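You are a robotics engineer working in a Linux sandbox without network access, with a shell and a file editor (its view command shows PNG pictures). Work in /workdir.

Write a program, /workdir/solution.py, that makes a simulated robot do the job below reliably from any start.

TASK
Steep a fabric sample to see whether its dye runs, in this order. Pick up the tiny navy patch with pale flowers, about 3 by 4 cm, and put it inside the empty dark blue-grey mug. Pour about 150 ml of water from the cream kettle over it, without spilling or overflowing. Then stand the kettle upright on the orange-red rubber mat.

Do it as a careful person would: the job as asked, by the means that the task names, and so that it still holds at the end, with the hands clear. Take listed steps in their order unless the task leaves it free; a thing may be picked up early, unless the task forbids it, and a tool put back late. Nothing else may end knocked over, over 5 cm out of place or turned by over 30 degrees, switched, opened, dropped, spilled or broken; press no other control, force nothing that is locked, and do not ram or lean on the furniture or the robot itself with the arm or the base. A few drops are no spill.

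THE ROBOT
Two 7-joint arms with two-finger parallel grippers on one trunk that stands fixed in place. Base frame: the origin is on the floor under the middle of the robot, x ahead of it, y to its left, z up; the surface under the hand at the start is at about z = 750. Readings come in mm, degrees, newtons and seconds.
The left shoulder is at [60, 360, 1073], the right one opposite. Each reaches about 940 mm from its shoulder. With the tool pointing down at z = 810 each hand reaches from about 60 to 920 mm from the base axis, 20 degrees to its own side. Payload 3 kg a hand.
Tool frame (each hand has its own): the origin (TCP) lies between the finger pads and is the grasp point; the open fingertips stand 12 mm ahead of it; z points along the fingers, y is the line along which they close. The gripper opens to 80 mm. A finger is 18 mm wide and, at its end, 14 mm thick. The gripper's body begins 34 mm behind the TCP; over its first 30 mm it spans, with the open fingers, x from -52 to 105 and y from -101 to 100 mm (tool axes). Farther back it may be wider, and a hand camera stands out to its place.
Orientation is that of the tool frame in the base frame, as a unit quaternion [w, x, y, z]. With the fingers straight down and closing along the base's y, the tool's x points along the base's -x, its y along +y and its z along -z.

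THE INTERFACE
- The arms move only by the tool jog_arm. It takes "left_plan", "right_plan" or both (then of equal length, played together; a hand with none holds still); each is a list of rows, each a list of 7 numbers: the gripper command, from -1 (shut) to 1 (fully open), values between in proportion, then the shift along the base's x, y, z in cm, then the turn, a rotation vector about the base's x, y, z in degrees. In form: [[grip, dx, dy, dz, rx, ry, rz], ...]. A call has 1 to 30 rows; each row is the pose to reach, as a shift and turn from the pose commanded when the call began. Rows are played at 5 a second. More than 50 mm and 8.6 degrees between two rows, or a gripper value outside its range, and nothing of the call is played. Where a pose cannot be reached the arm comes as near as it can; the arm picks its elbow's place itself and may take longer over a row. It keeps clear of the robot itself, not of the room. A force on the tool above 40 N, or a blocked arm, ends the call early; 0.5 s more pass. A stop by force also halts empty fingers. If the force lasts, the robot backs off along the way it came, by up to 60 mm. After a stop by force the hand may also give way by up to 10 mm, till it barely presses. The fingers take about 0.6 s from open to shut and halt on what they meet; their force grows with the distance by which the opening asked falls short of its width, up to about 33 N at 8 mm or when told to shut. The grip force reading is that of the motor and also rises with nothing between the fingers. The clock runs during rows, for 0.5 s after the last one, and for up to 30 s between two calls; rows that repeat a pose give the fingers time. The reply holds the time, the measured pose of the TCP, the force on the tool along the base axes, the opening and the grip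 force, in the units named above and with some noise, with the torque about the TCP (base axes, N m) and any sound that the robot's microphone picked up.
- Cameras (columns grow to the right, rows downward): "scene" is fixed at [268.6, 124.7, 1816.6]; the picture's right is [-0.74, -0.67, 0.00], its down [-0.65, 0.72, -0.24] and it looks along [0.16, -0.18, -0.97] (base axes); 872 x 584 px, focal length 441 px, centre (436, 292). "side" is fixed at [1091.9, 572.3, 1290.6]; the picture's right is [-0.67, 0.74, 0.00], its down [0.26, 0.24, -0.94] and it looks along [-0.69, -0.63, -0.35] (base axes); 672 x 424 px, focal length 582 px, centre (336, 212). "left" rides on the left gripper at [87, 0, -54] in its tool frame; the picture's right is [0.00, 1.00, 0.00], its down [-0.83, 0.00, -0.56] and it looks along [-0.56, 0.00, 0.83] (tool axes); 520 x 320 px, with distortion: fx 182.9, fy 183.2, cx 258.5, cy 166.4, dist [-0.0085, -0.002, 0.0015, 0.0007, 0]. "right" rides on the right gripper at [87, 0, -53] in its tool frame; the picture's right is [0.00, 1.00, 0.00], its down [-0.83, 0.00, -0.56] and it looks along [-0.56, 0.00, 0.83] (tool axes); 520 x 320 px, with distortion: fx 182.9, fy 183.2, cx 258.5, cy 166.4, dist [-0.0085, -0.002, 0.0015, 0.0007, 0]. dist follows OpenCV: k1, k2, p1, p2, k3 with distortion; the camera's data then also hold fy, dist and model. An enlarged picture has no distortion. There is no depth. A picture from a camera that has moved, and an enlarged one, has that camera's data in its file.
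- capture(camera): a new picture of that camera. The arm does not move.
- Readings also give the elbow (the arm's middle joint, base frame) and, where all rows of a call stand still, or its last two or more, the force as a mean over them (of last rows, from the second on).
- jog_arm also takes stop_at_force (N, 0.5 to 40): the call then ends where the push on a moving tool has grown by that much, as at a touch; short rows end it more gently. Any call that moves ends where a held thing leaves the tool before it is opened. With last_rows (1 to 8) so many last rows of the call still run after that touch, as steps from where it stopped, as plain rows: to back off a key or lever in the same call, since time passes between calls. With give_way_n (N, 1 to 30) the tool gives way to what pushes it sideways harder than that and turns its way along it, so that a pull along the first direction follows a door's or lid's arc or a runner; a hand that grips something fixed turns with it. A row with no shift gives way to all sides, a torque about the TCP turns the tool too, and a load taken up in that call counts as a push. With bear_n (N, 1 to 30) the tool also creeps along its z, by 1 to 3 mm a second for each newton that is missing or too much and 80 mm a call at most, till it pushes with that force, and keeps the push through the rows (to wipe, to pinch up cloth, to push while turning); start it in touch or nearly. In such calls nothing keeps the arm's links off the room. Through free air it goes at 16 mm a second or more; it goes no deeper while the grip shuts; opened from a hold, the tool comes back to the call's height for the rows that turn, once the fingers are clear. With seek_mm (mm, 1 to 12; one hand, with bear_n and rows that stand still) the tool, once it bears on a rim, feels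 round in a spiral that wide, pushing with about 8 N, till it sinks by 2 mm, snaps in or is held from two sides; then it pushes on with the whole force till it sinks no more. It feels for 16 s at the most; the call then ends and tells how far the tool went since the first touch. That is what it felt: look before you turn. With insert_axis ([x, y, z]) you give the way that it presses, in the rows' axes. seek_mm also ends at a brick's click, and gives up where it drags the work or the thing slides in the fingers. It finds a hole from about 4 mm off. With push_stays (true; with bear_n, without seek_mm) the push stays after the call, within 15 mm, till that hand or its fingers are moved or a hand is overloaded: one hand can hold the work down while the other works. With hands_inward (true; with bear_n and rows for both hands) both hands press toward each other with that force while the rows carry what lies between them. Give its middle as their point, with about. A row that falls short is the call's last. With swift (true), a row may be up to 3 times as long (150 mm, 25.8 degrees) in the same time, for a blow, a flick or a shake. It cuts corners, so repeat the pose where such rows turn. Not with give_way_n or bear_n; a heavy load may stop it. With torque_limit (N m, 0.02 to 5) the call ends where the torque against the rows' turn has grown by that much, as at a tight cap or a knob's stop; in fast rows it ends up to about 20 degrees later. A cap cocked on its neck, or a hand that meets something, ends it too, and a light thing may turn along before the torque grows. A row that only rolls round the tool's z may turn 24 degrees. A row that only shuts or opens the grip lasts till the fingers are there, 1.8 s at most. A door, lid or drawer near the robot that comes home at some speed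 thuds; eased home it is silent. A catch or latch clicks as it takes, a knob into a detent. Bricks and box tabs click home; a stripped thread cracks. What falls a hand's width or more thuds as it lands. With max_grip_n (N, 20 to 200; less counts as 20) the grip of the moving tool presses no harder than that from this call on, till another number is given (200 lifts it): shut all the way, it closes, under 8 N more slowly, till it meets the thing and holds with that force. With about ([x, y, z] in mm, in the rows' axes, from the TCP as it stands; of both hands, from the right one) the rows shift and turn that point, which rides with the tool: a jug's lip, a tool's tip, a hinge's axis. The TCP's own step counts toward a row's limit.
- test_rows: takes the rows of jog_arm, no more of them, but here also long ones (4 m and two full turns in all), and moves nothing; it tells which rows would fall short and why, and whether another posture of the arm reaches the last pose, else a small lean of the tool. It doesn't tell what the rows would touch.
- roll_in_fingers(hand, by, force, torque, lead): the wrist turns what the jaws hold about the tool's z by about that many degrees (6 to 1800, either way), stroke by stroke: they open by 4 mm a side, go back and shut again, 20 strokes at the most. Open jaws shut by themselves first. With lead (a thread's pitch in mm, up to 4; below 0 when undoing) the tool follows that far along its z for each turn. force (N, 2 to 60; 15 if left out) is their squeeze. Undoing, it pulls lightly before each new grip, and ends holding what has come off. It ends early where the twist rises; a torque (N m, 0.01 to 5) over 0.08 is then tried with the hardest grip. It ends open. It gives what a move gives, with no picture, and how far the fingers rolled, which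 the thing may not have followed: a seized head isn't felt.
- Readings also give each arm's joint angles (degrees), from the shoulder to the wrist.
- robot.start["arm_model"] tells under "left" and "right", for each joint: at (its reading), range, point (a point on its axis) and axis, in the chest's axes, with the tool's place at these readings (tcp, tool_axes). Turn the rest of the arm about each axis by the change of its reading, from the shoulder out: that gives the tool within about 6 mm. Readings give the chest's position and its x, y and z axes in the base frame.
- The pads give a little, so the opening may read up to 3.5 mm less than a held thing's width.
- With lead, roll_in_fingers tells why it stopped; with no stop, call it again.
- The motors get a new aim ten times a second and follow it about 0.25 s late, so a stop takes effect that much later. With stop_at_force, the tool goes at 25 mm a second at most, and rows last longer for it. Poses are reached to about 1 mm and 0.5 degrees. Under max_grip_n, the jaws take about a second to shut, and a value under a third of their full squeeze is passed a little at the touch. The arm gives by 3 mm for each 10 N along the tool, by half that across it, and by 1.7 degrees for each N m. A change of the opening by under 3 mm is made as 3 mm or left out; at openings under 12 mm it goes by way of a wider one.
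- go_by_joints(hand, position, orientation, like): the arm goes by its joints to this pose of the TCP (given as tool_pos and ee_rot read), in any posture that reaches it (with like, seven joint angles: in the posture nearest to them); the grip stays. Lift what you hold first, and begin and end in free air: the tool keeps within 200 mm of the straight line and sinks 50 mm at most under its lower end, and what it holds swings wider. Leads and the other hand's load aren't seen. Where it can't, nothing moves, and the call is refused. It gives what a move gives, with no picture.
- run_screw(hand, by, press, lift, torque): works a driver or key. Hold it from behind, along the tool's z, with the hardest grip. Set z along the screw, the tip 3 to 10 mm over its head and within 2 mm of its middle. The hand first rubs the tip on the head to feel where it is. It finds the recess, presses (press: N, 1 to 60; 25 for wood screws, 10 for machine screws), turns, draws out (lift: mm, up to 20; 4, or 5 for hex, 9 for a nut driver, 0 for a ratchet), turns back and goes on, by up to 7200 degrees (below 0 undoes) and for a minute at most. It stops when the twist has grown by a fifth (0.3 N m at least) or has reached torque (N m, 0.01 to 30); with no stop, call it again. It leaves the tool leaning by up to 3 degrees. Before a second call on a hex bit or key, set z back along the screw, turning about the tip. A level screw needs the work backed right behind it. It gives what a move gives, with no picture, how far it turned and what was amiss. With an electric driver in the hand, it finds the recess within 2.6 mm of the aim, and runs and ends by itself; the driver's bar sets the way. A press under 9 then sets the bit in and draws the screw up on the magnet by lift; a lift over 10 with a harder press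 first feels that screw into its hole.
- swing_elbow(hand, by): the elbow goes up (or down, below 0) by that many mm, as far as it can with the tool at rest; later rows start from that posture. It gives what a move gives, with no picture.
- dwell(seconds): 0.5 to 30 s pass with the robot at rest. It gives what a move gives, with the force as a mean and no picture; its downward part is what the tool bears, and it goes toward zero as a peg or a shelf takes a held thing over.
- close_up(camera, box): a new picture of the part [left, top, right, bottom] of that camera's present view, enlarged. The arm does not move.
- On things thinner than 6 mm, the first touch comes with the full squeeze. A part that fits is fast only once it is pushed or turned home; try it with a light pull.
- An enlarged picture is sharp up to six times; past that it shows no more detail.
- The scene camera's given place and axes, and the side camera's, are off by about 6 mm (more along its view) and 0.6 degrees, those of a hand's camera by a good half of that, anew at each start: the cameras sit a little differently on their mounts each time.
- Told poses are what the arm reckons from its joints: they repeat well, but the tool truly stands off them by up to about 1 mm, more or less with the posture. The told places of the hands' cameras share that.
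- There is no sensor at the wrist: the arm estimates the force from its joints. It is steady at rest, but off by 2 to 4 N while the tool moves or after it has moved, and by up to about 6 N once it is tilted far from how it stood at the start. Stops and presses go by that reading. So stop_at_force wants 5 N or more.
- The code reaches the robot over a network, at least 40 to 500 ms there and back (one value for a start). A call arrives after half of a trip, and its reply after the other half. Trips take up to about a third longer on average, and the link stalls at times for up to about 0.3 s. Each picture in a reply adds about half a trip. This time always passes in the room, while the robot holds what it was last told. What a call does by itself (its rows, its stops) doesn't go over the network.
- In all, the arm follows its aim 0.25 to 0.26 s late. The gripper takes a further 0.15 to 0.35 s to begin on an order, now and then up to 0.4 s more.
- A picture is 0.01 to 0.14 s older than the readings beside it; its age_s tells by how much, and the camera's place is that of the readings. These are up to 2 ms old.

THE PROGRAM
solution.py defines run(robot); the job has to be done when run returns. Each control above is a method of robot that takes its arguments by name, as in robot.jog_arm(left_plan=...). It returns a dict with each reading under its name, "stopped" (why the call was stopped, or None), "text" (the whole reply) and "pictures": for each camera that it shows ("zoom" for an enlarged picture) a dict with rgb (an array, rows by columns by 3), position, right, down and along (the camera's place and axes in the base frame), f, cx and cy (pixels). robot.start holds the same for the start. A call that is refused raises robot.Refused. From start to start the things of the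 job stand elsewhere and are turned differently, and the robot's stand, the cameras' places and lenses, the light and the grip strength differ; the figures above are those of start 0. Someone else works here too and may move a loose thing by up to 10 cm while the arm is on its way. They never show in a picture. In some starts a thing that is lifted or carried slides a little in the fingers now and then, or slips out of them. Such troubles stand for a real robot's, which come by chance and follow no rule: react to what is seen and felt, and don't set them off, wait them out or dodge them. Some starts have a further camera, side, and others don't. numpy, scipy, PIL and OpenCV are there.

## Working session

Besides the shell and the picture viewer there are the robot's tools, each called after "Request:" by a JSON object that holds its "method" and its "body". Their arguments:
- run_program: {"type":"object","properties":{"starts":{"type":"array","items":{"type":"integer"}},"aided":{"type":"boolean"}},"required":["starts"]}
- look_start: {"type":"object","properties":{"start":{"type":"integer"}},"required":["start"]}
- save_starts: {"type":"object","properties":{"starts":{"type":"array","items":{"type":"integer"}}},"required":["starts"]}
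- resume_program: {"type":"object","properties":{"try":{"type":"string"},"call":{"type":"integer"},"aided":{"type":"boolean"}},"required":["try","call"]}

Start 0 reads:
clock: 0.0
left_tool_pos: [512.0, 205.5, 1120.3]
left_ee_rot: [0.0, 0.001, 1.0, 0.0]
left_wrist_force: [0.0, 0.0, 0.0]
left_ft_torque: [0.0, 0.0, 0.0]
left_grip_width: 80.1
left_gripper_force: 0.0
left_joint angles: [11.2, -14.1, 7.1, 126.7, 1.9, 67.3, 17.3]
left_elbow: [60.9, 349.9, 1399.0]
right_tool_pos: [592.2, -309.2, 1187.2]
right_ee_rot: [0.0, -0.001, 1.0, -0.001]
right_wrist_force: [0.0, 0.0, 0.0]
right_ft_torque: [0.0, 0.0, 0.0]
right_grip_width: 80.1
right_gripper_force: 0.0
right_joint angles: [2.9, -5.2, 2.5, 107.4, 0.2, 77.7, 5.2]
right_elbow: [112.9, -354.1, 1395.0]
chest position: [-0.0, 0.1, 1073.0]
chest axes: [[1.0, 0.0, 0.0], [0.0, 1.0, 0.0], [0.0, 0.0, 1.0]]
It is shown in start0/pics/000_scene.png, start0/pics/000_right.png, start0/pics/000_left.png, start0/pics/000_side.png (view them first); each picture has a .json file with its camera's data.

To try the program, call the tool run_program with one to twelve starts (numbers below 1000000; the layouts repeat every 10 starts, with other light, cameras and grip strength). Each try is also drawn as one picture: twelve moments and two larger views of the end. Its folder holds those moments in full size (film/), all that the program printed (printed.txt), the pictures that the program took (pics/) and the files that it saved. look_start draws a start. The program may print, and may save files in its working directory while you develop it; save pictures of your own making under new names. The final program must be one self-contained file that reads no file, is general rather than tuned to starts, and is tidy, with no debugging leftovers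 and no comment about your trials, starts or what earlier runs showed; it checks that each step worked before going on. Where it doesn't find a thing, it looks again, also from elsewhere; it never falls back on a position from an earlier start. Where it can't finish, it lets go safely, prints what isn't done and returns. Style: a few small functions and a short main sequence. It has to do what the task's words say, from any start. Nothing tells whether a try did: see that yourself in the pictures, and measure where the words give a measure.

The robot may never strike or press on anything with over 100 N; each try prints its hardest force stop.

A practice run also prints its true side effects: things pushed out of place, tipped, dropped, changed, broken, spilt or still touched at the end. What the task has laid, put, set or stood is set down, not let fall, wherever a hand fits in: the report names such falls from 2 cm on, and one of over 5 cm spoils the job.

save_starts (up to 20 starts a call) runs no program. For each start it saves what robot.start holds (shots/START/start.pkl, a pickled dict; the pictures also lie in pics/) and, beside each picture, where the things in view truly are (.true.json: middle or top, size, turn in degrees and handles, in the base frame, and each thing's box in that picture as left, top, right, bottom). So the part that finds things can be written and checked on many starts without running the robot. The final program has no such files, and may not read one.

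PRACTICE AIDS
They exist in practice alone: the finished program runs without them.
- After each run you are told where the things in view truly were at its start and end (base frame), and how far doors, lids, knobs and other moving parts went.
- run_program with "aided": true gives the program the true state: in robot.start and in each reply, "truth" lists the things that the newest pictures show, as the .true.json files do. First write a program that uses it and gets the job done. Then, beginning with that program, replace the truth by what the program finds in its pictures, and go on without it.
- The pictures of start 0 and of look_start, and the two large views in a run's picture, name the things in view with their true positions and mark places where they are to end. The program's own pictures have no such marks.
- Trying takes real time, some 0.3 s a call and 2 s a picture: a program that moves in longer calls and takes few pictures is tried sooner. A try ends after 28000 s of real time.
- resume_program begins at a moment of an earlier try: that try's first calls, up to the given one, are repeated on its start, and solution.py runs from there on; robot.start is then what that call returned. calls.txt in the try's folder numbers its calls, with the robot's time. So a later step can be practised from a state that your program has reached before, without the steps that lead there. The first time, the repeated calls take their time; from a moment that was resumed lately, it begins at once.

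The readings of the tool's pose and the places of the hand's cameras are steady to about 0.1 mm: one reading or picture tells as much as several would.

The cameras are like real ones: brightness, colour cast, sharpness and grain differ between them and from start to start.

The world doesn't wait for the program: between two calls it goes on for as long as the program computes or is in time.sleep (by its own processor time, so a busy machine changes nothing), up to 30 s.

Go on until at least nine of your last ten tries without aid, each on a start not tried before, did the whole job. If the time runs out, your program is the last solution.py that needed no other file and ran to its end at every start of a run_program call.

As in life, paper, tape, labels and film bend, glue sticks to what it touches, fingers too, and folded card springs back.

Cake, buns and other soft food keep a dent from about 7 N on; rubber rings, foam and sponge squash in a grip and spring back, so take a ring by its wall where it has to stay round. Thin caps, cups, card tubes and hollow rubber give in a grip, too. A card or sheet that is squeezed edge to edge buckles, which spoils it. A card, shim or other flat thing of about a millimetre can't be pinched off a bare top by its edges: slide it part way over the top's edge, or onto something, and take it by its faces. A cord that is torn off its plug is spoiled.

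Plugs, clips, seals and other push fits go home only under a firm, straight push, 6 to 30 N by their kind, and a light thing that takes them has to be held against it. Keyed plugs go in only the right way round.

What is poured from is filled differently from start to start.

```bash
cd /workdir; ls -laR . | head -50; cat start0/pics/*.json; nproc; python3 -V; pip list 2>/dev/null
```

```text
.:
total 16
drwxr-xr-x  4 agent agent 4096 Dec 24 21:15 .
drwxr-xr-x 22 root  root  4096 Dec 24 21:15 ..
drwxr-xr-x  2 agent agent 4096 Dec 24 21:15 pics
drwxr-xr-x  3 agent agent 4096 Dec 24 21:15 start0

./pics:
total 8
drwxr-xr-x 2 agent agent 4096 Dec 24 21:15 .
drwxr-xr-x 4 agent agent 4096 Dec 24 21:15 ..

./start0:
total 12
drwxr-xr-x 3 agent agent 4096 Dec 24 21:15 .
drwxr-xr-x 4 agent agent 4096 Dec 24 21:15 ..
drwxr-xr-x 2 agent agent 4096 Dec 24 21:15 pics

./start0/pics:
total 1632
drwxr-xr-x 2 agent agent   4096 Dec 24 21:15 .
drwxr-xr-x 3 agent agent   4096 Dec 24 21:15 ..
-rw-r--r-- 1 agent agent    269 Jan  1  1970 000_left.json
-rw-r--r-- 1 agent agent 243928 Jan  1  1970 000_left.png
-rw-r--r-- 1 agent agent    273 Jan  1  1970 000_right.json
-rw-r--r-- 1 agent agent 251358 Jan  1  1970 000_right.png
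-rw-r--r-- 1 agent agent    197 Jan  1  1970 000_scene.json
-rw-r--r-- 1 agent agent 733027 Jan  1  1970 000_scene.png
-rw-r--r-- 1 agent agent    195 Jan  1  1970 000_side.json
-rw-r--r-- 1 agent agent 411722 Jan  1  1970 000_side.png
{"position": [425.1, 204.4, 1174.3], "right": [0.0007, 1.0, 0.0004], "down": [0.8269, -0.0008, 0.5624], "along": [0.5624, -0.0, -0.8269], "f": 182.9, "cx": 258.5, "cy": 166.4, "fy": 183.2, "dist": [-0.0085, -0.002, 0.0015, 0.0007, 0], "model": "radial", "age_s": 0.048}{"position": [505.8, -309.2, 1240.8], "right": [-0.0018, 1.0, -0.0008], "down": [0.8261, 0.0019, 0.5635], "along": [0.5635, 0.0004, -0.8261], "f": 182.9, "cx": 258.5, "cy": 166.4, "fy": 183.2, "dist": [-0.0085, -0.002, 0.0015, 0.0007, 0], "model": "radial", "age_s": 0.025}{"position": [268.6, 124.7, 1816.6], "right": [-0.7411, -0.6714, 0.0], "down": [-0.6523, 0.7199, -0.2371], "along": [0.1592, -0.1757, -0.9715], "f": 440.9, "cx": 436.0, "cy": 292.0, "age_s": 0.023}{"position": [1091.9, 572.3, 1290.6], "right": [-0.6726, 0.74, 0.0], "down": [0.2599, 0.2362, -0.9363], "along": [-0.6929, -0.6297, -0.3512], "f": 582.5, "cx": 336.0, "cy": 212.0, "age_s": 0.046}2
Python 3.13.15
```

View /workdir/start0/pics/000_scene.png

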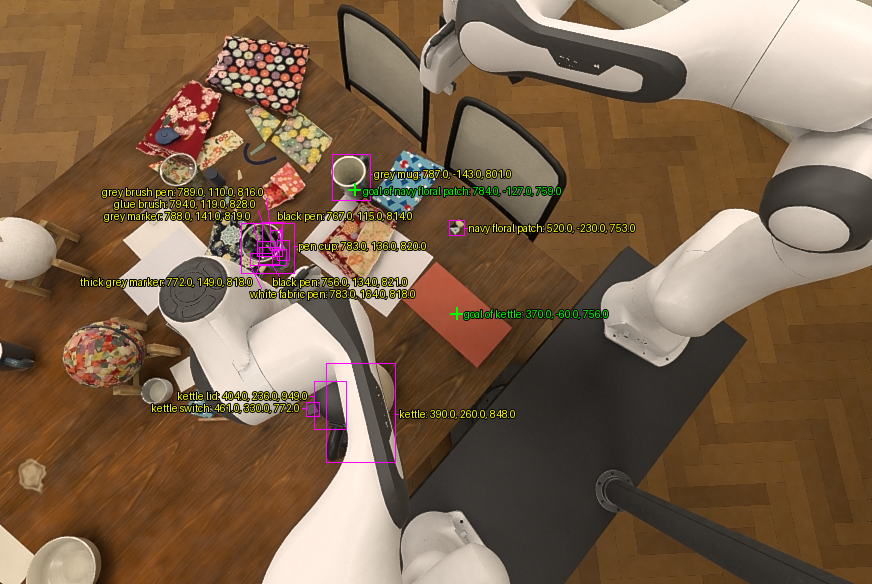

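View /workdir/start0/pics/000_right.png

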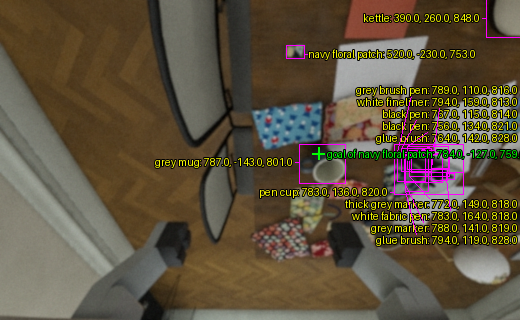

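View /workdir/start0/pics/000_left.png

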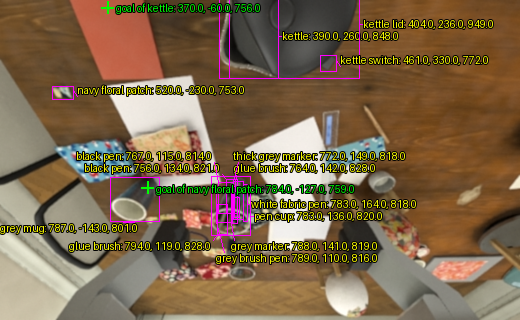

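View /workdir/start0/pics/000_side.png

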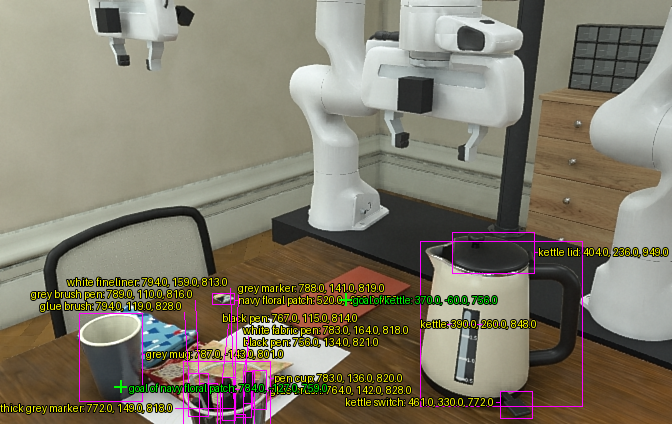

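Request:
{"method": "save_starts", "body": {"starts": [0,1,2,3,4,5,6,7,8,9,10,11,12,13,14,15,16,17,18,19]}}

```text
shots/0: start.pkl, pics/000_scene.true.json, pics/000_right.true.json, pics/000_left.true.json, pics/000_side.true.json
shots/1: start.pkl, pics/000_scene.true.json, pics/000_right.true.json, pics/000_left.true.json, pics/000_side.true.json
shots/2: start.pkl, pics/000_scene.true.json, pics/000_right.true.json, pics/000_left.true.json, pics/000_side.true.json
shots/3: start.pkl, pics/000_scene.true.json, pics/000_right.true.json, pics/000_left.true.json, pics/000_side.true.json
shots/4: start.pkl, pics/000_scene.true.json, pics/000_right.true.json, pics/000_left.true.json, pics/000_side.true.json
shots/5: start.pkl, pics/000_scene.true.json, pics/000_right.true.json, pics/000_left.true.json, pics/000_side.true.json
shots/6: start.pkl, pics/000_scene.true.json, pics/000_right.true.json, pics/000_left.true.json, pics/000_side.true.json
shots/7: start.pkl, pics/000_scene.true.json, pics/000_right.true.json, pics/000_left.true.json, pics/000_side.true.json
shots/8: start.pkl, pics/000_scene.true.json, pics/000_right.true.json, pics/000_left.true.json, pics/000_side.true.json
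shots/9: start.pkl, pics/000_scene.true.json, pics/000_right.true.json, pics/000_left.true.json, pics/000_side.true.json
shots/10: start.pkl, pics/000_scene.true.json, pics/000_right.true.json, pics/000_left.true.json, pics/000_side.true.json
shots/11: start.pkl, pics/000_scene.true.json, pics/000_right.true.json, pics/000_left.true.json, pics/000_side.true.json
shots/12: start.pkl, pics/000_scene.true.json, pics/000_right.true.json, pics/000_left.true.json, pics/000_side.true.json
shots/13: start.pkl, pics/000_scene.true.json, pics/000_right.true.json, pics/000_left.true.json, pics/000_side.true.json
shots/14: start.pkl, pics/000_scene.true.json, pics/000_right.true.json, pics/000_left.true.json, pics/000_side.true.json
shots/15: start.pkl, pics/000_scene.true.json, pics/000_right.true.json, pics/000_left.true.json, pics/000_side.true.json
shots/16: start.pkl, pics/000_scene.true.json, pics/000_right.true.json, pics/000_left.true.json, pics/000_side.true.json
shots/17: start.pkl, pics/000_scene.true.json, pics/000_right.true.json, pics/000_left.true.json, pics/000_side.true.json
shots/18: start.pkl, pics/000_scene.true.json, pics/000_right.true.json, pics/000_left.true.json, pics/000_side.true.json
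shots/19: start.pkl, pics/000_scene.true.json, pics/000_right.true.json, pics/000_left.true.json, pics/000_side.true.json
```

```bash
cd /workdir; ls shots/0 shots/0/pics; cat shots/0/pics/000_scene.true.json; echo; python3 -c "
import pickle
d=pickle.load(open('shots/0/start.pkl','rb'))
for k,v in d.items():
    if k=='pictures':
        for c,p in v.items(): print(c,{a:(b if a!='rgb' else b.shape) for a,b in p.items()})
    else: print(k,':',v)
"; python3 -c "import cv2,scipy,numpy,PIL;print(cv2.__version__,scipy.__version__,numpy.__version__,PIL.__version__)"; python3 -c "import matplotlib"; python3 -c "import sklearn"; python3 -c "import torch"; free -g; which gcc g++
```

```text
shots/0:
pics
start.pkl

shots/0/pics:
000_left.json
000_left.png
000_left.true.json
000_right.json
000_right.png
000_right.true.json
000_scene.json
000_scene.png
000_scene.true.json
000_side.json
000_side.png
000_side.true.json
{"time_s": 0.0, "things": [{"name": "navy floral patch", "centre": [520.0, -230.0, 753.0], "corners": [[530.0, -249.0, 752.0], [532.0, -214.0, 754.0], [508.0, -211.0, 753.0], [510.0, -248.0, 751.0]], "top_z": 756.0, "own_corners": [[530.0, -249.0, 752.0], [510.0, -248.0, 751.0], [507.0, -233.0, 754.0], [527.0, -248.0, 753.0]], "lies_open": 0.63, "box": [449, 220, 464, 235]}, {"name": "grey mug", "centre": [787.0, -143.0, 801.0], "size": [114.0, 80.0, 101.0], "yaw": -80.0, "tilt": 0, "foot_top_z": [750.0, 852.0], "box": [332, 154, 370, 200]}, {"name": "kettle", "centre": [390.0, 260.0, 848.0], "size": [219.0, 156.0, 196.0], "yaw": 120.0, "tilt": 0, "foot_top_z": [750.0, 946.0], "handles": [[343.0, 341.0, 863.0]], "box": [326, 363, 395, 462]}, {"name": "iron rest", "top": [370.0, -60.0, 756.0], "size": [120.0, 240.0], "yaw": -90.0}, {"name": "kettle lid", "centre": [404.0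, 236.0, 949.0], "handles": [[412.0, 222.0, 972.0]], "moves": "turns", "axis": [-0.86, -0.5, 0.0], "pivot": [375.0, 286.0, 949.0], "now": -0.0, "shut_open": [0.0, 82.0], "box": [314, 381, 346, 429]}, {"name": "kettle switch", "centre": [461.0, 330.0, 772.0], "handles": [[464.0, 334.0, 776.0]], "moves": "turns", "axis": [-0.87, 0.5, 0.0], "pivot": [442.0, 296.0, 772.0], "now": -0.0, "shut_open": [0.0, 14.0], "box": [306, 402, 319, 416]}, {"name": "glue brush", "centre": [764.0, 142.0, 828.0], "size": [6.0, 6.0, 152.0], "yaw": -148.0, "tilt": 17, "foot_top_z": [754.0, 901.0]}, {"name": "black pen", "centre": [756.0, 134.0, 821.0], "size": [11.0, 11.0, 133.0], "yaw": -146.0, "tilt": 7, "foot_top_z": [754.0, 887.0], "box": [272, 249, 286, 265]}, {"name": "thick grey marker", "centre": [772.0, 149.0, 818.0], "size": [16.0, 16.0, 128.0], "yaw": -146.0, "tilt": 0, "foot_top_z": [754.0, 882.0], "box": [259, 247, 279, 264]}, {"name": "white fabric pen", "centre": [783.0, 164.0, 818.0], "size": [10.0, 10.0, 128.0], "yaw": -146.0, "tilt": 6, "foot_top_z": [754.0, 882.0], "box": [250, 253, 272, 265]}, {"name": "black pen", "centre": [767.0, 115.0, 814.0], "size": [11.0, 11.0, 120.0], "yaw": -146.0, "tilt": 7, "foot_top_z": [754.0, 875.0], "box": [277, 240, 289, 260]}, {"name": "pen cup", "centre": [783.0, 136.0, 820.0], "size": [88.0, 86.0, 139.0], "yaw": -160.0, "tilt": 0, "foot_top_z": [750.0, 889.0], "box": [241, 223, 294, 273]}, {"name": "grey marker", "centre": [788.0, 141.0, 819.0], "size": [11.0, 11.0, 130.0], "yaw": -146.0, "tilt": 0, "foot_top_z": [754.0, 884.0], "box": [257, 241, 274, 256]}, {"name": "glue brush", "centre": [794.0, 119.0, 828.0], "size": [6.0, 6.0, 152.0], "yaw": -146.0, "tilt": 15, "foot_top_z": [754.0, 902.0], "box": [262, 222, 282, 256]}, {"name": "white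 fineliner", "centre": [794.0, 159.0, 813.0], "size": [10.0, 10.0, 118.0], "yaw": -147.0, "tilt": 9, "foot_top_z": [754.0, 872.0]}, {"name": "grey brush pen", "centre": [789.0, 110.0, 816.0], "size": [11.0, 11.0, 124.0], "yaw": -146.0, "tilt": 7, "foot_top_z": [754.0, 879.0], "box": [270, 230, 281, 250]}]}
stopped : None
text : clock: 0.0
left_tool_pos: [512.0, 205.5, 1120.3]
left_ee_rot: [0.0, 0.001, 1.0, 0.0]
left_wrist_force: [0.0, 0.0, 0.0]
left_ft_torque: [0.0, 0.0, 0.0]
left_grip_width: 80.1
left_gripper_force: 0.0
left_joint angles: [11.2, -14.1, 7.1, 126.7, 1.9, 67.3, 17.3]
left_elbow: [60.9, 349.9, 1399.0]
right_tool_pos: [592.2, -309.2, 1187.2]
right_ee_rot: [0.0, -0.001, 1.0, -0.001]
right_wrist_force: [0.0, 0.0, 0.0]
right_ft_torque: [0.0, 0.0, 0.0]
right_grip_width: 80.1
right_gripper_force: 0.0
right_joint angles: [2.9, -5.2, 2.5, 107.4, 0.2, 77.7, 5.2]
right_elbow: [112.9, -354.1, 1395.0]
chest position: [-0.0, 0.1, 1073.0]
chest axes: [[1.0, 0.0, 0.0], [0.0, 1.0, 0.0], [0.0, 0.0, 1.0]]
clock : 0.0
left_tool_pos : [512.0, 205.5, 1120.3]
left_ee_rot : [0.0, 0.001, 1.0, 0.0]
left_wrist_force : [0.0, 0.0, 0.0]
left_ft_torque : [0.0, 0.0, 0.0]
left_grip_width : 80.1
left_gripper_force : 0.0
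left_joint angles : [11.2, -14.1, 7.1, 126.7, 1.9, 67.3, 17.3]
left_elbow : [60.9, 349.9, 1399.0]
right_tool_pos : [592.2, -309.2, 1187.2]
right_ee_rot : [0.0, -0.001, 1.0, -0.001]
right_wrist_force : [0.0, 0.0, 0.0]
right_ft_torque : [0.0, 0.0, 0.0]
right_grip_width : 80.1
right_gripper_force : 0.0
right_joint angles : [2.9, -5.2, 2.5, 107.4, 0.2, 77.7, 5.2]
right_elbow : [112.9, -354.1, 1395.0]
chest position : [-0.0, 0.1, 1073.0]
chest axes : [[1.0, 0.0, 0.0], [0.0, 1.0, 0.0], [0.0, 0.0, 1.0]]
scene {'position': array([ 268.6,  124.7, 1816.6]), 'right': array([-0.7411, -0.6714,  0.    ]), 'down': array([-0.6523,  0.7199, -0.2371]), 'along': array([ 0.1592, -0.1757, -0.9715]), 'f': 440.9, 'cx': 436.0, 'cy': 292.0, 'age_s': 0.023, 'rgb': (584, 872, 3)}
right {'position': array([ 505.8, -309.2, 1240.8]), 'right': array([-1.8e-03,  1.0e+00, -8.0e-04]), 'down': array([0.8261, 0.0019, 0.5635]), 'along': array([ 5.635e-01,  4.000e-04, -8.261e-01]), 'f': 182.9, 'cx': 258.5, 'cy': 166.4, 'fy': 183.2, 'dist': array([-0.0085, -0.002 ,  0.0015,  0.0007,  0.    ]), 'model': 'radial', 'age_s': 0.025, 'rgb': (320, 520, 3)}
left {'position': array([ 425.1,  204.4, 1174.3]), 'right': array([7.e-04, 1.e+00, 4.e-04]), 'down': array([ 8.269e-01, -8.000e-04,  5.624e-01]), 'along': array([ 0.5624, -0.    , -0.8269]), 'f': 182.9, 'cx': 258.5, 'cy': 166.4, 'fy': 183.2, 'dist': array([-0.0085, -0.002 ,  0.0015,  0.0007,  0.    ]), 'model': 'radial', 'age_s': 0.048, 'rgb': (320, 520, 3)}
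side {'position': array([1091.9,  572.3, 1290.6]), 'right': array([-0.6726,  0.74  ,  0.    ]), 'down': array([ 0.2599,  0.2362, -0.9363]), 'along': array([-0.6929, -0.6297, -0.3512]), 'f': 582.5, 'cx': 336.0, 'cy': 212.0, 'age_s': 0.046, 'rgb': (424, 672, 3)}
arm_model : {'left': {'at': [11.25, -14.08, 7.07, 126.7, 1.86, 67.32, 17.33], 'range': [[-164.0, 164.0], [-99.0, 99.0], [-164.0, 164.0], [6.0, 174.0], [-164.0, 164.0], [-33.0, 179.0], [-209.0, 119.0]], 'point': [[60.0, 360.0, 0.0], [60.0, 360.0, 0.0], [-15.4, 375.0, 306.5], [60.5, 349.5, 326.4], [428.1, 231.6, 254.2], [428.1, 231.6, 254.2], [512.0, 205.3, 147.2]], 'axis': [[0.0, 0.0, -1.0], [0.195, 0.9808, 0.0], [0.2386, -0.0474, -0.97], [0.3106, 0.9501, 0.0299], [-0.8803, 0.2757, 0.3861], [0.2988, 0.9543, 0.0], [0.0006, -0.0002, 1.0]], 'slides': [False, False, False, False, False, False, False], 'tcp': [512.0, 205.4, 47.2], 'tool_axes': [[-1.0, 0.001, 0.0006], [0.001, 1.0, 0.0002], [-0.0006, 0.0002, -1.0]]}, 'right': {'at': [2.85, -5.17, 2.49, 107.43, 0.16, 77.71, 5.23], 'range': [[-164.0, 164.0], [-99.0, 99.0], [-164.0, 164.0], [6.0, 174.0], [-164.0, 164.0], [-33.0, 179.0], [-209.0, 119.0]], 'point': [[60.0, -360.0, 0.0], [60.0, -360.0, 0.0], [31.5, -361.4, 314.7], [113.4, -353.8, 322.1], [504.4, -317.2, 321.2], [504.4, -317.2, 321.2], [592.1, -309.2, 214.3]], 'axis': [[0.0, 0.0, 1.0], [-0.0498, 0.9988, 0.0], [-0.09, -0.0045, 0.9959], [-0.093, 0.9957, -0.0039], [0.973, 0.09, -0.2123], [-0.0924, 0.9957, -0.0011], [0.0006, -0.0011, -1.0]], 'slides': [False, False, False, False, False, False, False], 'tcp': [592.2, -309.3, 114.3], 'tool_axes': [[-1.0, -0.0012, -0.0006], [-0.0012, 1.0, -0.0011], [0.0006, -0.0011, -1.0]]}}
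4.12.0 1.16.1 2.3.5 12.3.0
               total        used        free      shared  buff/cache   available
Mem:               3           0           3           0           0           3
Swap:              0           0           0Traceback (most recent call last):
  File "<string>", line 1, in <module>
    import matplotlib
ModuleNotFoundError: No module named 'matplotlib'
Traceback (most recent call last):
  File "<string>", line 1, in <module>
    import sklearn
ModuleNotFoundError: No module named 'sklearn'
Traceback (most recent call last):
  File "<string>", line 1, in <module>
    import torch
ModuleNotFoundError: No module named 'torch'
which: no gcc in (/usr/local/sbin:/usr/local/bin:/usr/sbin:/usr/bin:/sbin:/bin)
which: no g++ in (/usr/local/sbin:/usr/local/bin:/usr/sbin:/usr/bin:/sbin:/bin)
```

```bash
cd /workdir; mkdir -p tools view; cat > tools/summ.py <<'E'
import pickle,json,glob,sys,os
import numpy as np
for s in sorted(map(int,os.listdir('shots'))):
    d=pickle.load(open(f'shots/{s}/start.pkl','rb'))
    T={}
    for f in glob.glob(f'shots/{s}/pics/*.true.json'):
        for t in json.load(open(f))['things']: T.setdefault(t['name'],t)
    print('---',s,list(d['pictures']),'L',d['left_tool_pos'],'R',d['right_tool_pos'],'chest',d['chest position'], 'scene',d['pictures']['scene']['position'],d['pictures']['scene']['f'],d['pictures']['scene']['rgb'].shape,d['pictures']['left']['rgb'].shape,d['pictures']['left']['f'])
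    for n in ['navy floral patch','grey mug','kettle','iron rest','pen cup']:
        t=T.get(n)
        if t: print('   ',n,{k:v for k,v in t.items() if k in('centre','top','size','yaw','handles','top_z','lies_open','foot_top_z')})
    print('    others',[n for n in T if n not in ['navy floral patch','grey mug','kettle','iron rest','pen cup'] and 'pen' not in n and 'marker' not in n and 'brush' not in n])
E
python3 tools/summ.py
cat > tools/mont.py <<'E'
import sys,cv2,numpy as np
out,cols,scale=sys.argv[1],int(sys.argv[2]),float(sys.argv[3])
ims=[]
for f in sys.argv[4:]:
    im=cv2.imread(f)
    if im is None: continue
    im=cv2.resize(im,None,fx=scale,fy=scale,interpolation=cv2.INTER_AREA if scale<1 else cv2.INTER_CUBIC)
    cv2.putText(im,f[-34:],(3,12),0,0.4,(0,255,255),1)
    ims.append(im)
H=max(i.shape[0] for i in ims);W=max(i.shape[1] for i in ims)
rows=-(-len(ims)//cols)
M=np.zeros((rows*H,cols*W,3),np.uint8)
for k,i in enumerate(ims):
    r,c=divmod(k,cols);M[r*H:r*H+i.shape[0],c*W:c*W+i.shape[1]]=i
cv2.imwrite(out,M)
E
python3 tools/mont.py view/a.png 2 1 shots/{0,1,2,3}/pics/000_scene.png;python3 tools/mont.py view/b.png 2 1 shots/{4,5,6,7,8,9}/pics/000_scene.png
```

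```text
--- 0 ['scene', 'right', 'left', 'side'] L [512.0, 205.5, 1120.3] R [592.2, -309.2, 1187.2] chest [-0.0, 0.1, 1073.0] scene [ 268.6  124.7 1816.6] 440.9 (584, 872, 3) (320, 520, 3) 182.9
    navy floral patch {'centre': [520.0, -230.0, 753.0], 'top_z': 756.0, 'lies_open': 0.63}
    grey mug {'centre': [787.0, -143.0, 801.0], 'size': [114.0, 80.0, 101.0], 'yaw': -80.0, 'foot_top_z': [750.0, 852.0]}
    kettle {'centre': [390.0, 260.0, 848.0], 'size': [219.0, 156.0, 196.0], 'yaw': 120.0, 'foot_top_z': [750.0, 946.0], 'handles': [[343.0, 341.0, 863.0]]}
    iron rest {'top': [370.0, -60.0, 756.0], 'size': [120.0, 240.0], 'yaw': -90.0}
    pen cup {'centre': [783.0, 136.0, 820.0], 'size': [88.0, 86.0, 139.0], 'yaw': -160.0, 'foot_top_z': [750.0, 889.0]}
    others ['kettle lid', 'kettle switch', 'white fineliner']
--- 1 ['scene', 'right', 'left', 'side'] L [657.8, 132.5, 1100.2] R [579.9, -311.8, 1143.6] chest [-0.1, 0.0, 1073.0] scene [ 516.9   79.6 1835.2] 669.8 (584, 872, 3) (320, 520, 3) 182.9
    navy floral patch {'centre': [520.0, -280.0, 753.0], 'top_z': 756.0, 'lies_open': 0.63}
    grey mug {'centre': [787.0, -193.0, 801.0], 'size': [114.0, 80.0, 101.0], 'yaw': -80.0, 'foot_top_z': [750.0, 852.0]}
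    kettle {'centre': [420.0, 192.0, 848.0], 'size': [219.0, 156.0, 196.0], 'yaw': -105.0, 'foot_top_z': [750.0, 946.0], 'handles': [[395.0, 101.0, 863.0]]}
    iron rest {'top': [370.0, -110.0, 756.0], 'size': [120.0, 240.0], 'yaw': -90.0}
    pen cup {'centre': [783.0, 86.0, 820.0], 'size': [88.0, 86.0, 139.0], 'yaw': -160.0, 'foot_top_z': [750.0, 889.0]}
    others ['kettle lid', 'white fineliner']
--- 2 ['scene', 'right', 'left', 'side'] L [533.9, 163.2, 1188.1] R [458.1, -351.8, 1134.4] chest [-0.1, 0.1, 1073.0] scene [ 327.5   67.9 2180.6] 725.4 (584, 872, 3) (320, 520, 3) 182.9
    navy floral patch {'centre': [520.0, -280.0, 753.0], 'top_z': 756.0, 'lies_open': 0.63}
    grey mug {'centre': [787.0, -193.0, 801.0], 'size': [114.0, 80.0, 101.0], 'yaw': -80.0, 'foot_top_z': [750.0, 852.0]}
    kettle {'centre': [416.0, 235.0, 848.0], 'size': [219.0, 156.0, 196.0], 'yaw': 64.0, 'foot_top_z': [750.0, 946.0], 'handles': [[457.0, 319.0, 863.0]]}
    iron rest {'top': [370.0, -110.0, 756.0], 'size': [120.0, 240.0], 'yaw': -90.0}
    others ['kettle lid', 'kettle switch']
--- 3 ['scene', 'right', 'left', 'side'] L [508.1, 216.5, 1178.5] R [580.4, -274.8, 1104.0] chest [0.1, 0.0, 1072.9] scene [ 427.6  226.3 1858.8] 518.5 (584, 872, 3) (320, 520, 3) 182.9
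    navy floral patch {'centre': [519.0, -230.0, 753.0], 'top_z': 756.0, 'lies_open': 0.63}
    grey mug {'centre': [787.0, -143.0, 801.0], 'size': [114.0, 80.0, 101.0], 'yaw': -80.0, 'foot_top_z': [750.0, 852.0]}
    kettle {'centre': [376.0, 339.0, 848.0], 'size': [219.0, 156.0, 196.0], 'yaw': 180.0, 'foot_top_z': [750.0, 946.0], 'handles': [[282.0, 340.0, 863.0]]}
    iron rest {'top': [370.0, -60.0, 756.0], 'size': [120.0, 240.0], 'yaw': -90.0}
    others ['kettle lid', 'blue mountain fabric', 'orange floral fabric', 'red floral fabric', 'crimson fabric', 'sheet of paper']
--- 4 ['scene', 'right', 'left', 'side'] L [522.8, 130.2, 1121.6] R [488.1, -256.0, 1092.2] chest [-0.1, -0.0, 1073.0] scene [ 337.5  139.2 1862.5] 550.1 (584, 872, 3) (320, 520, 3) 182.9
    navy floral patch {'centre': [519.0, -230.0, 753.0], 'top_z': 756.0, 'lies_open': 0.63}
    grey mug {'centre': [787.0, -143.0, 801.0], 'size': [114.0, 80.0, 101.0], 'yaw': -80.0, 'foot_top_z': [750.0, 852.0]}
    kettle {'centre': [356.0, 338.0, 848.0], 'size': [219.0, 156.0, 196.0], 'yaw': -167.0, 'foot_top_z': [750.0, 946.0], 'handles': [[265.0, 316.0, 863.0]]}
    iron rest {'top': [370.0, -60.0, 756.0], 'size': [120.0, 240.0], 'yaw': -90.0}
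    pen cup {'centre': [783.0, 136.0, 820.0], 'size': [88.0, 86.0, 139.0], 'yaw': -160.0, 'foot_top_z': [750.0, 889.0]}
    others ['kettle lid', 'blue mountain fabric', 'silicone iron rest']
--- 5 ['scene', 'right', 'left', 'side'] L [524.7, 150.5, 1081.7] R [584.8, -325.1, 1153.8] chest [0.0, -0.1, 1073.1] scene [ 389.7  198.8 1879.6] 461.1 (584, 872, 3) (320, 520, 3) 182.9
    navy floral patch {'centre': [519.0, -230.0, 753.0], 'top_z': 756.0, 'lies_open': 0.63}
    grey mug {'centre': [787.0, -143.0, 801.0], 'size': [114.0, 80.0, 101.0], 'yaw': -80.0, 'foot_top_z': [750.0, 852.0]}
    kettle {'centre': [373.0, 355.0, 848.0], 'size': [219.0, 156.0, 196.0], 'yaw': -178.0, 'foot_top_z': [750.0, 946.0], 'handles': [[279.0, 351.0, 863.0]]}
    iron rest {'top': [370.0, -60.0, 756.0], 'size': [120.0, 240.0], 'yaw': -90.0}
    pen cup {'centre': [783.0, 136.0, 820.0], 'size': [88.0, 86.0, 139.0], 'yaw': -160.0, 'foot_top_z': [750.0, 889.0]}
    others ['kettle lid', 'white fineliner']
--- 6 ['scene', 'right', 'left', 'side'] L [517.7, 162.2, 1191.0] R [544.5, -294.6, 1091.9] chest [-0.1, -0.1, 1073.1] scene [ 326.6  138.8 1817.5] 481.4 (584, 872, 3) (320, 520, 3) 182.9
    navy floral patch {'centre': [520.0, -180.0, 753.0], 'top_z': 756.0, 'lies_open': 0.63}
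    grey mug {'centre': [787.0, -93.0, 801.0], 'size': [114.0, 80.0, 101.0], 'yaw': -80.0, 'foot_top_z': [750.0, 852.0]}
    kettle {'centre': [432.0, 338.0, 848.0], 'size': [219.0, 156.0, 196.0], 'yaw': -101.0, 'foot_top_z': [750.0, 946.0], 'handles': [[414.0, 246.0, 863.0]]}
    iron rest {'top': [370.0, -10.0, 756.0], 'size': [120.0, 240.0], 'yaw': -90.0}
    others ['kettle lid', 'blue mountain fabric']
--- 7 ['scene', 'right', 'left', 'side'] L [481.4, 251.0, 1083.4] R [609.6, -275.6, 1147.9] chest [-0.1, 0.0, 1072.9] scene [ 510.2   -9.  1833. ] 621.8 (584, 872, 3) (320, 520, 3) 182.9
    navy floral patch {'centre': [520.0, -180.0, 753.0], 'top_z': 756.0, 'lies_open': 0.63}
    grey mug {'centre': [787.0, -93.0, 801.0], 'size': [114.0, 80.0, 101.0], 'yaw': -80.0, 'foot_top_z': [750.0, 852.0]}
    kettle {'centre': [426.0, 308.0, 848.0], 'size': [219.0, 156.0, 196.0], 'yaw': -114.0, 'foot_top_z': [750.0, 946.0], 'handles': [[388.0, 223.0, 863.0]]}
    iron rest {'top': [370.0, -10.0, 756.0], 'size': [120.0, 240.0], 'yaw': -90.0}
    pen cup {'centre': [783.0, 186.0, 820.0], 'size': [88.0, 86.0, 139.0], 'yaw': -160.0, 'foot_top_z': [750.0, 889.0]}
    others ['kettle lid', 'kettle switch', 'blue mountain fabric', 'white fineliner']
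--- 8 ['scene', 'right', 'left', 'side'] L [569.2, 151.4, 1115.5] R [530.3, -355.9, 1168.3] chest [0.1, -0.0, 1073.0] scene [ 551.8 -172.5 1866.4] 614.0 (584, 872, 3) (320, 520, 3) 182.9
    navy floral patch {'centre': [520.0, -230.0, 753.0], 'top_z': 756.0, 'lies_open': 0.63}
    grey mug {'centre': [787.0, -143.0, 801.0], 'size': [114.0, 80.0, 101.0], 'yaw': -80.0, 'foot_top_z': [750.0, 852.0]}
    kettle {'centre': [327.0, 200.0, 848.0], 'size': [219.0, 156.0, 196.0], 'yaw': -167.0, 'foot_top_z': [750.0, 946.0], 'handles': [[236.0, 179.0, 863.0]]}
    iron rest {'top': [370.0, -60.0, 756.0], 'size': [120.0, 240.0], 'yaw': -90.0}
    pen cup {'centre': [783.0, 136.0, 820.0], 'size': [88.0, 86.0, 139.0], 'yaw': -160.0, 'foot_top_z': [750.0, 889.0]}
    others ['kettle lid', 'white fineliner']
--- 9 ['scene', 'right', 'left', 'side'] L [531.0, 272.1, 1178.7] R [506.2, -216.7, 1138.9] chest [0.0, 0.1, 1073.0] scene [ 399.2  233.4 1874.1] 449.6 (584, 872, 3) (320, 520, 3) 182.9
    navy floral patch {'centre': [520.0, -180.0, 753.0], 'top_z': 756.0, 'lies_open': 0.63}
    grey mug {'centre': [787.0, -93.0, 801.0], 'size': [114.0, 80.0, 101.0], 'yaw': -80.0, 'foot_top_z': [750.0, 852.0]}
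    kettle {'centre': [321.0, 371.0, 848.0], 'size': [219.0, 156.0, 196.0], 'yaw': -7.0, 'foot_top_z': [750.0, 946.0], 'handles': [[414.0, 360.0, 863.0]]}
    iron rest {'top': [370.0, -10.0, 756.0], 'size': [120.0, 240.0], 'yaw': -90.0}
    pen cup {'centre': [783.0, 186.0, 820.0], 'size': [88.0, 86.0, 139.0], 'yaw': -160.0, 'foot_top_z': [750.0, 889.0]}
    others ['kettle lid', 'blue mountain fabric']
--- 10 ['scene', 'right', 'left', 'side'] L [501.2, 118.1, 1139.4] R [589.7, -327.1, 1171.2] chest [-0.0, -0.1, 1072.9] scene [ 535.3  159.7 1834.4] 649.4 (584, 872, 3) (320, 520, 3) 182.9
    navy floral patch {'centre': [520.0, -230.0, 753.0], 'top_z': 756.0, 'lies_open': 0.63}
    grey mug {'centre': [787.0, -143.0, 801.0], 'size': [114.0, 80.0, 101.0], 'yaw': -80.0, 'foot_top_z': [750.0, 852.0]}
    kettle {'centre': [390.0, 260.0, 848.0], 'size': [219.0, 156.0, 196.0], 'yaw': 120.0, 'foot_top_z': [750.0, 946.0], 'handles': [[343.0, 341.0, 863.0]]}
    iron rest {'top': [370.0, -60.0, 756.0], 'size': [120.0, 240.0], 'yaw': -90.0}
    pen cup {'centre': [783.0, 136.0, 820.0], 'size': [88.0, 86.0, 139.0], 'yaw': -160.0, 'foot_top_z': [750.0, 889.0]}
    others ['kettle lid', 'kettle switch', 'orange floral fabric']
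--- 11 ['scene', 'right', 'left', 'side'] L [577.1, 153.3, 1130.4] R [458.7, -320.6, 1186.2] chest [-0.0, -0.1, 1073.0] scene [ 412.   107.8 1828. ] 614.7 (584, 872, 3) (320, 520, 3) 182.9
    navy floral patch {'centre': [520.0, -280.0, 753.0], 'top_z': 756.0, 'lies_open': 0.63}
    grey mug {'centre': [787.0, -193.0, 801.0], 'size': [114.0, 80.0, 101.0], 'yaw': -80.0, 'foot_top_z': [750.0, 852.0]}
    kettle {'centre': [420.0, 192.0, 848.0], 'size': [219.0, 156.0, 196.0], 'yaw': -105.0, 'foot_top_z': [750.0, 946.0], 'handles': [[395.0, 101.0, 863.0]]}
    iron rest {'top': [370.0, -110.0, 756.0], 'size': [120.0, 240.0], 'yaw': -90.0}
    pen cup {'centre': [783.0, 86.0, 820.0], 'size': [88.0, 86.0, 139.0], 'yaw': -160.0, 'foot_top_z': [750.0, 889.0]}
    others ['kettle lid', 'white fineliner']
--- 12 ['scene', 'right', 'left', 'side'] L [552.9, 89.0, 1176.1] R [547.7, -370.2, 1135.7] chest [0.1, -0.1, 1072.9] scene [ 554.1   95.9 2186.9] 667.5 (584, 872, 3) (320, 520, 3) 182.9
    navy floral patch {'centre': [520.0, -280.0, 753.0], 'top_z': 756.0, 'lies_open': 0.63}
    grey mug {'centre': [787.0, -193.0, 801.0], 'size': [114.0, 80.0, 101.0], 'yaw': -80.0, 'foot_top_z': [750.0, 852.0]}
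    kettle {'centre': [416.0, 235.0, 848.0], 'size': [219.0, 156.0, 196.0], 'yaw': 64.0, 'foot_top_z': [750.0, 946.0], 'handles': [[457.0, 319.0, 863.0]]}
    iron rest {'top': [370.0, -110.0, 756.0], 'size': [120.0, 240.0], 'yaw': -90.0}
    pen cup {'centre': [783.0, 86.0, 820.0], 'size': [88.0, 86.0, 139.0], 'yaw': -160.0, 'foot_top_z': [750.0, 889.0]}
    others ['kettle lid', 'blue mountain fabric', 'kettle switch']
--- 13 ['scene', 'right', 'left', 'side'] L [651.5, 253.9, 1107.2] R [558.6, -309.9, 1085.4] chest [-0.0, -0.2, 1073.0] scene [ 527.4  -60.3 1876.3] 458.1 (584, 872, 3) (320, 520, 3) 182.9
    navy floral patch {'centre': [520.0, -230.0, 753.0], 'top_z': 756.0, 'lies_open': 0.63}
    grey mug {'centre': [787.0, -143.0, 801.0], 'size': [114.0, 80.0, 101.0], 'yaw': -80.0, 'foot_top_z': [750.0, 852.0]}
    kettle {'centre': [376.0, 339.0, 848.0], 'size': [219.0, 156.0, 196.0], 'yaw': 180.0, 'foot_top_z': [750.0, 946.0], 'handles': [[282.0, 340.0, 863.0]]}
    iron rest {'top': [370.0, -60.0, 756.0], 'size': [120.0, 240.0], 'yaw': -90.0}
    pen cup {'centre': [783.0, 136.0, 820.0], 'size': [88.0, 86.0, 139.0], 'yaw': -160.0, 'foot_top_z': [750.0, 889.0]}
    others ['kettle lid', 'white fineliner']
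--- 14 ['scene', 'right', 'left', 'side'] L [518.5, 173.7, 1101.3] R [509.4, -247.2, 1108.6] chest [-0.0, 0.2, 1073.0] scene [ 277.5   50.8 1848.6] 518.7 (584, 872, 3) (320, 520, 3) 182.9
    navy floral patch {'centre': [519.0, -230.0, 753.0], 'top_z': 756.0, 'lies_open': 0.63}
    grey mug {'centre': [787.0, -143.0, 801.0], 'size': [114.0, 80.0, 101.0], 'yaw': -80.0, 'foot_top_z': [750.0, 852.0]}
    kettle {'centre': [356.0, 338.0, 848.0], 'size': [219.0, 156.0, 196.0], 'yaw': -167.0, 'foot_top_z': [750.0, 946.0], 'handles': [[265.0, 316.0, 863.0]]}
    iron rest {'top': [370.0, -60.0, 756.0], 'size': [120.0, 240.0], 'yaw': -90.0}
    pen cup {'centre': [783.0, 136.0, 820.0], 'size': [88.0, 86.0, 139.0], 'yaw': -160.0, 'foot_top_z': [750.0, 889.0]}
    others ['kettle lid', 'white fineliner', 'blue mountain fabric']
--- 15 ['scene', 'right', 'left', 'side'] L [594.4, 163.6, 1095.0] R [537.5, -300.6, 1179.1] chest [0.1, -0.1, 1073.0] scene [ 568.8  166.3 1877.2] 621.9 (584, 872, 3) (320, 520, 3) 182.9
    navy floral patch {'centre': [520.0, -230.0, 753.0], 'top_z': 756.0, 'lies_open': 0.63}
    grey mug {'centre': [787.0, -143.0, 801.0], 'size': [114.0, 80.0, 101.0], 'yaw': -80.0, 'foot_top_z': [750.0, 852.0]}
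    kettle {'centre': [373.0, 355.0, 848.0], 'size': [219.0, 156.0, 196.0], 'yaw': -178.0, 'foot_top_z': [750.0, 946.0], 'handles': [[279.0, 351.0, 863.0]]}
    iron rest {'top': [370.0, -60.0, 756.0], 'size': [120.0, 240.0], 'yaw': -90.0}
    pen cup {'centre': [783.0, 136.0, 820.0], 'size': [88.0, 86.0, 139.0], 'yaw': -160.0, 'foot_top_z': [750.0, 889.0]}
    others ['kettle lid', 'white fineliner']
--- 16 ['scene', 'right', 'left', 'side'] L [555.6, 240.4, 1181.9] R [522.9, -212.6, 1102.9] chest [-0.1, -0.0, 1072.9] scene [ 263.6  127.9 1823.7] 499.3 (584, 872, 3) (320, 520, 3) 182.9
    navy floral patch {'centre': [520.0, -180.0, 753.0], 'top_z': 756.0, 'lies_open': 0.63}
    grey mug {'centre': [787.0, -93.0, 801.0], 'size': [114.0, 80.0, 101.0], 'yaw': -80.0, 'foot_top_z': [750.0, 852.0]}
    kettle {'centre': [432.0, 338.0, 848.0], 'size': [219.0, 156.0, 196.0], 'yaw': -101.0, 'foot_top_z': [750.0, 946.0], 'handles': [[414.0, 246.0, 863.0]]}
    iron rest {'top': [370.0, -10.0, 756.0], 'size': [120.0, 240.0], 'yaw': -90.0}
    pen cup {'centre': [783.0, 186.0, 820.0], 'size': [88.0, 86.0, 139.0], 'yaw': -160.0, 'foot_top_z': [750.0, 889.0]}
    others ['kettle lid', 'blue mountain fabric', 'orange floral fabric', 'silicone iron rest']
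--- 17 ['scene', 'right', 'left', 'side'] L [634.6, 245.4, 1177.7] R [494.7, -189.0, 1131.4] chest [0.1, -0.2, 1073.1] scene [ 223.7   12.1 1805.6] 541.9 (584, 872, 3) (320, 520, 3) 182.9
    navy floral patch {'centre': [520.0, -180.0, 753.0], 'top_z': 756.0, 'lies_open': 0.63}
    grey mug {'centre': [787.0, -93.0, 801.0], 'size': [114.0, 80.0, 101.0], 'yaw': -80.0, 'foot_top_z': [750.0, 852.0]}
    kettle {'centre': [426.0, 308.0, 848.0], 'size': [219.0, 156.0, 196.0], 'yaw': -114.0, 'foot_top_z': [750.0, 946.0], 'handles': [[388.0, 223.0, 863.0]]}
    iron rest {'top': [370.0, -10.0, 756.0], 'size': [120.0, 240.0], 'yaw': -90.0}
    pen cup {'centre': [783.0, 186.0, 820.0], 'size': [88.0, 86.0, 139.0], 'yaw': -160.0, 'foot_top_z': [750.0, 889.0]}
    others ['kettle lid', 'white fineliner']
--- 18 ['scene', 'right', 'left', 'side'] L [671.1, 193.7, 1175.2] R [580.2, -298.8, 1171.1] chest [-0.1, -0.0, 1072.9] scene [ 267.4   72.7 1843.1] 442.7 (584, 872, 3) (320, 520, 3) 182.9
    navy floral patch {'centre': [520.0, -230.0, 753.0], 'top_z': 756.0, 'lies_open': 0.63}
    grey mug {'centre': [787.0, -143.0, 801.0], 'size': [114.0, 80.0, 101.0], 'yaw': -80.0, 'foot_top_z': [750.0, 852.0]}
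    kettle {'centre': [327.0, 200.0, 848.0], 'size': [219.0, 156.0, 196.0], 'yaw': -167.0, 'foot_top_z': [750.0, 946.0], 'handles': [[236.0, 179.0, 863.0]]}
    iron rest {'top': [370.0, -60.0, 756.0], 'size': [120.0, 240.0], 'yaw': -90.0}
    pen cup {'centre': [783.0, 136.0, 820.0], 'size': [88.0, 86.0, 139.0], 'yaw': -160.0, 'foot_top_z': [750.0, 889.0]}
    others ['white fineliner', 'kettle lid']
--- 19 ['scene', 'right', 'left', 'side'] L [539.1, 202.8, 1155.9] R [513.0, -205.3, 1110.9] chest [0.1, 0.1, 1072.9] scene [ 695.6  171.6 2204.4] 802.3 (584, 872, 3) (320, 520, 3) 182.9
    navy floral patch {'centre': [520.0, -180.0, 753.0], 'top_z': 756.0, 'lies_open': 0.63}
    grey mug {'centre': [787.0, -93.0, 801.0], 'size': [114.0, 80.0, 101.0], 'yaw': -80.0, 'foot_top_z': [750.0, 852.0]}
    kettle {'centre': [321.0, 371.0, 848.0], 'size': [219.0, 156.0, 196.0], 'yaw': -7.0, 'foot_top_z': [750.0, 946.0], 'handles': [[414.0, 360.0, 863.0]]}
    iron rest {'top': [370.0, -10.0, 756.0], 'size': [120.0, 240.0], 'yaw': -90.0}
    pen cup {'centre': [783.0, 186.0, 820.0], 'size': [88.0, 86.0, 139.0], 'yaw': -160.0, 'foot_top_z': [750.0, 889.0]}
    others ['kettle lid', 'blue mountain fabric', 'white fineliner']
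```

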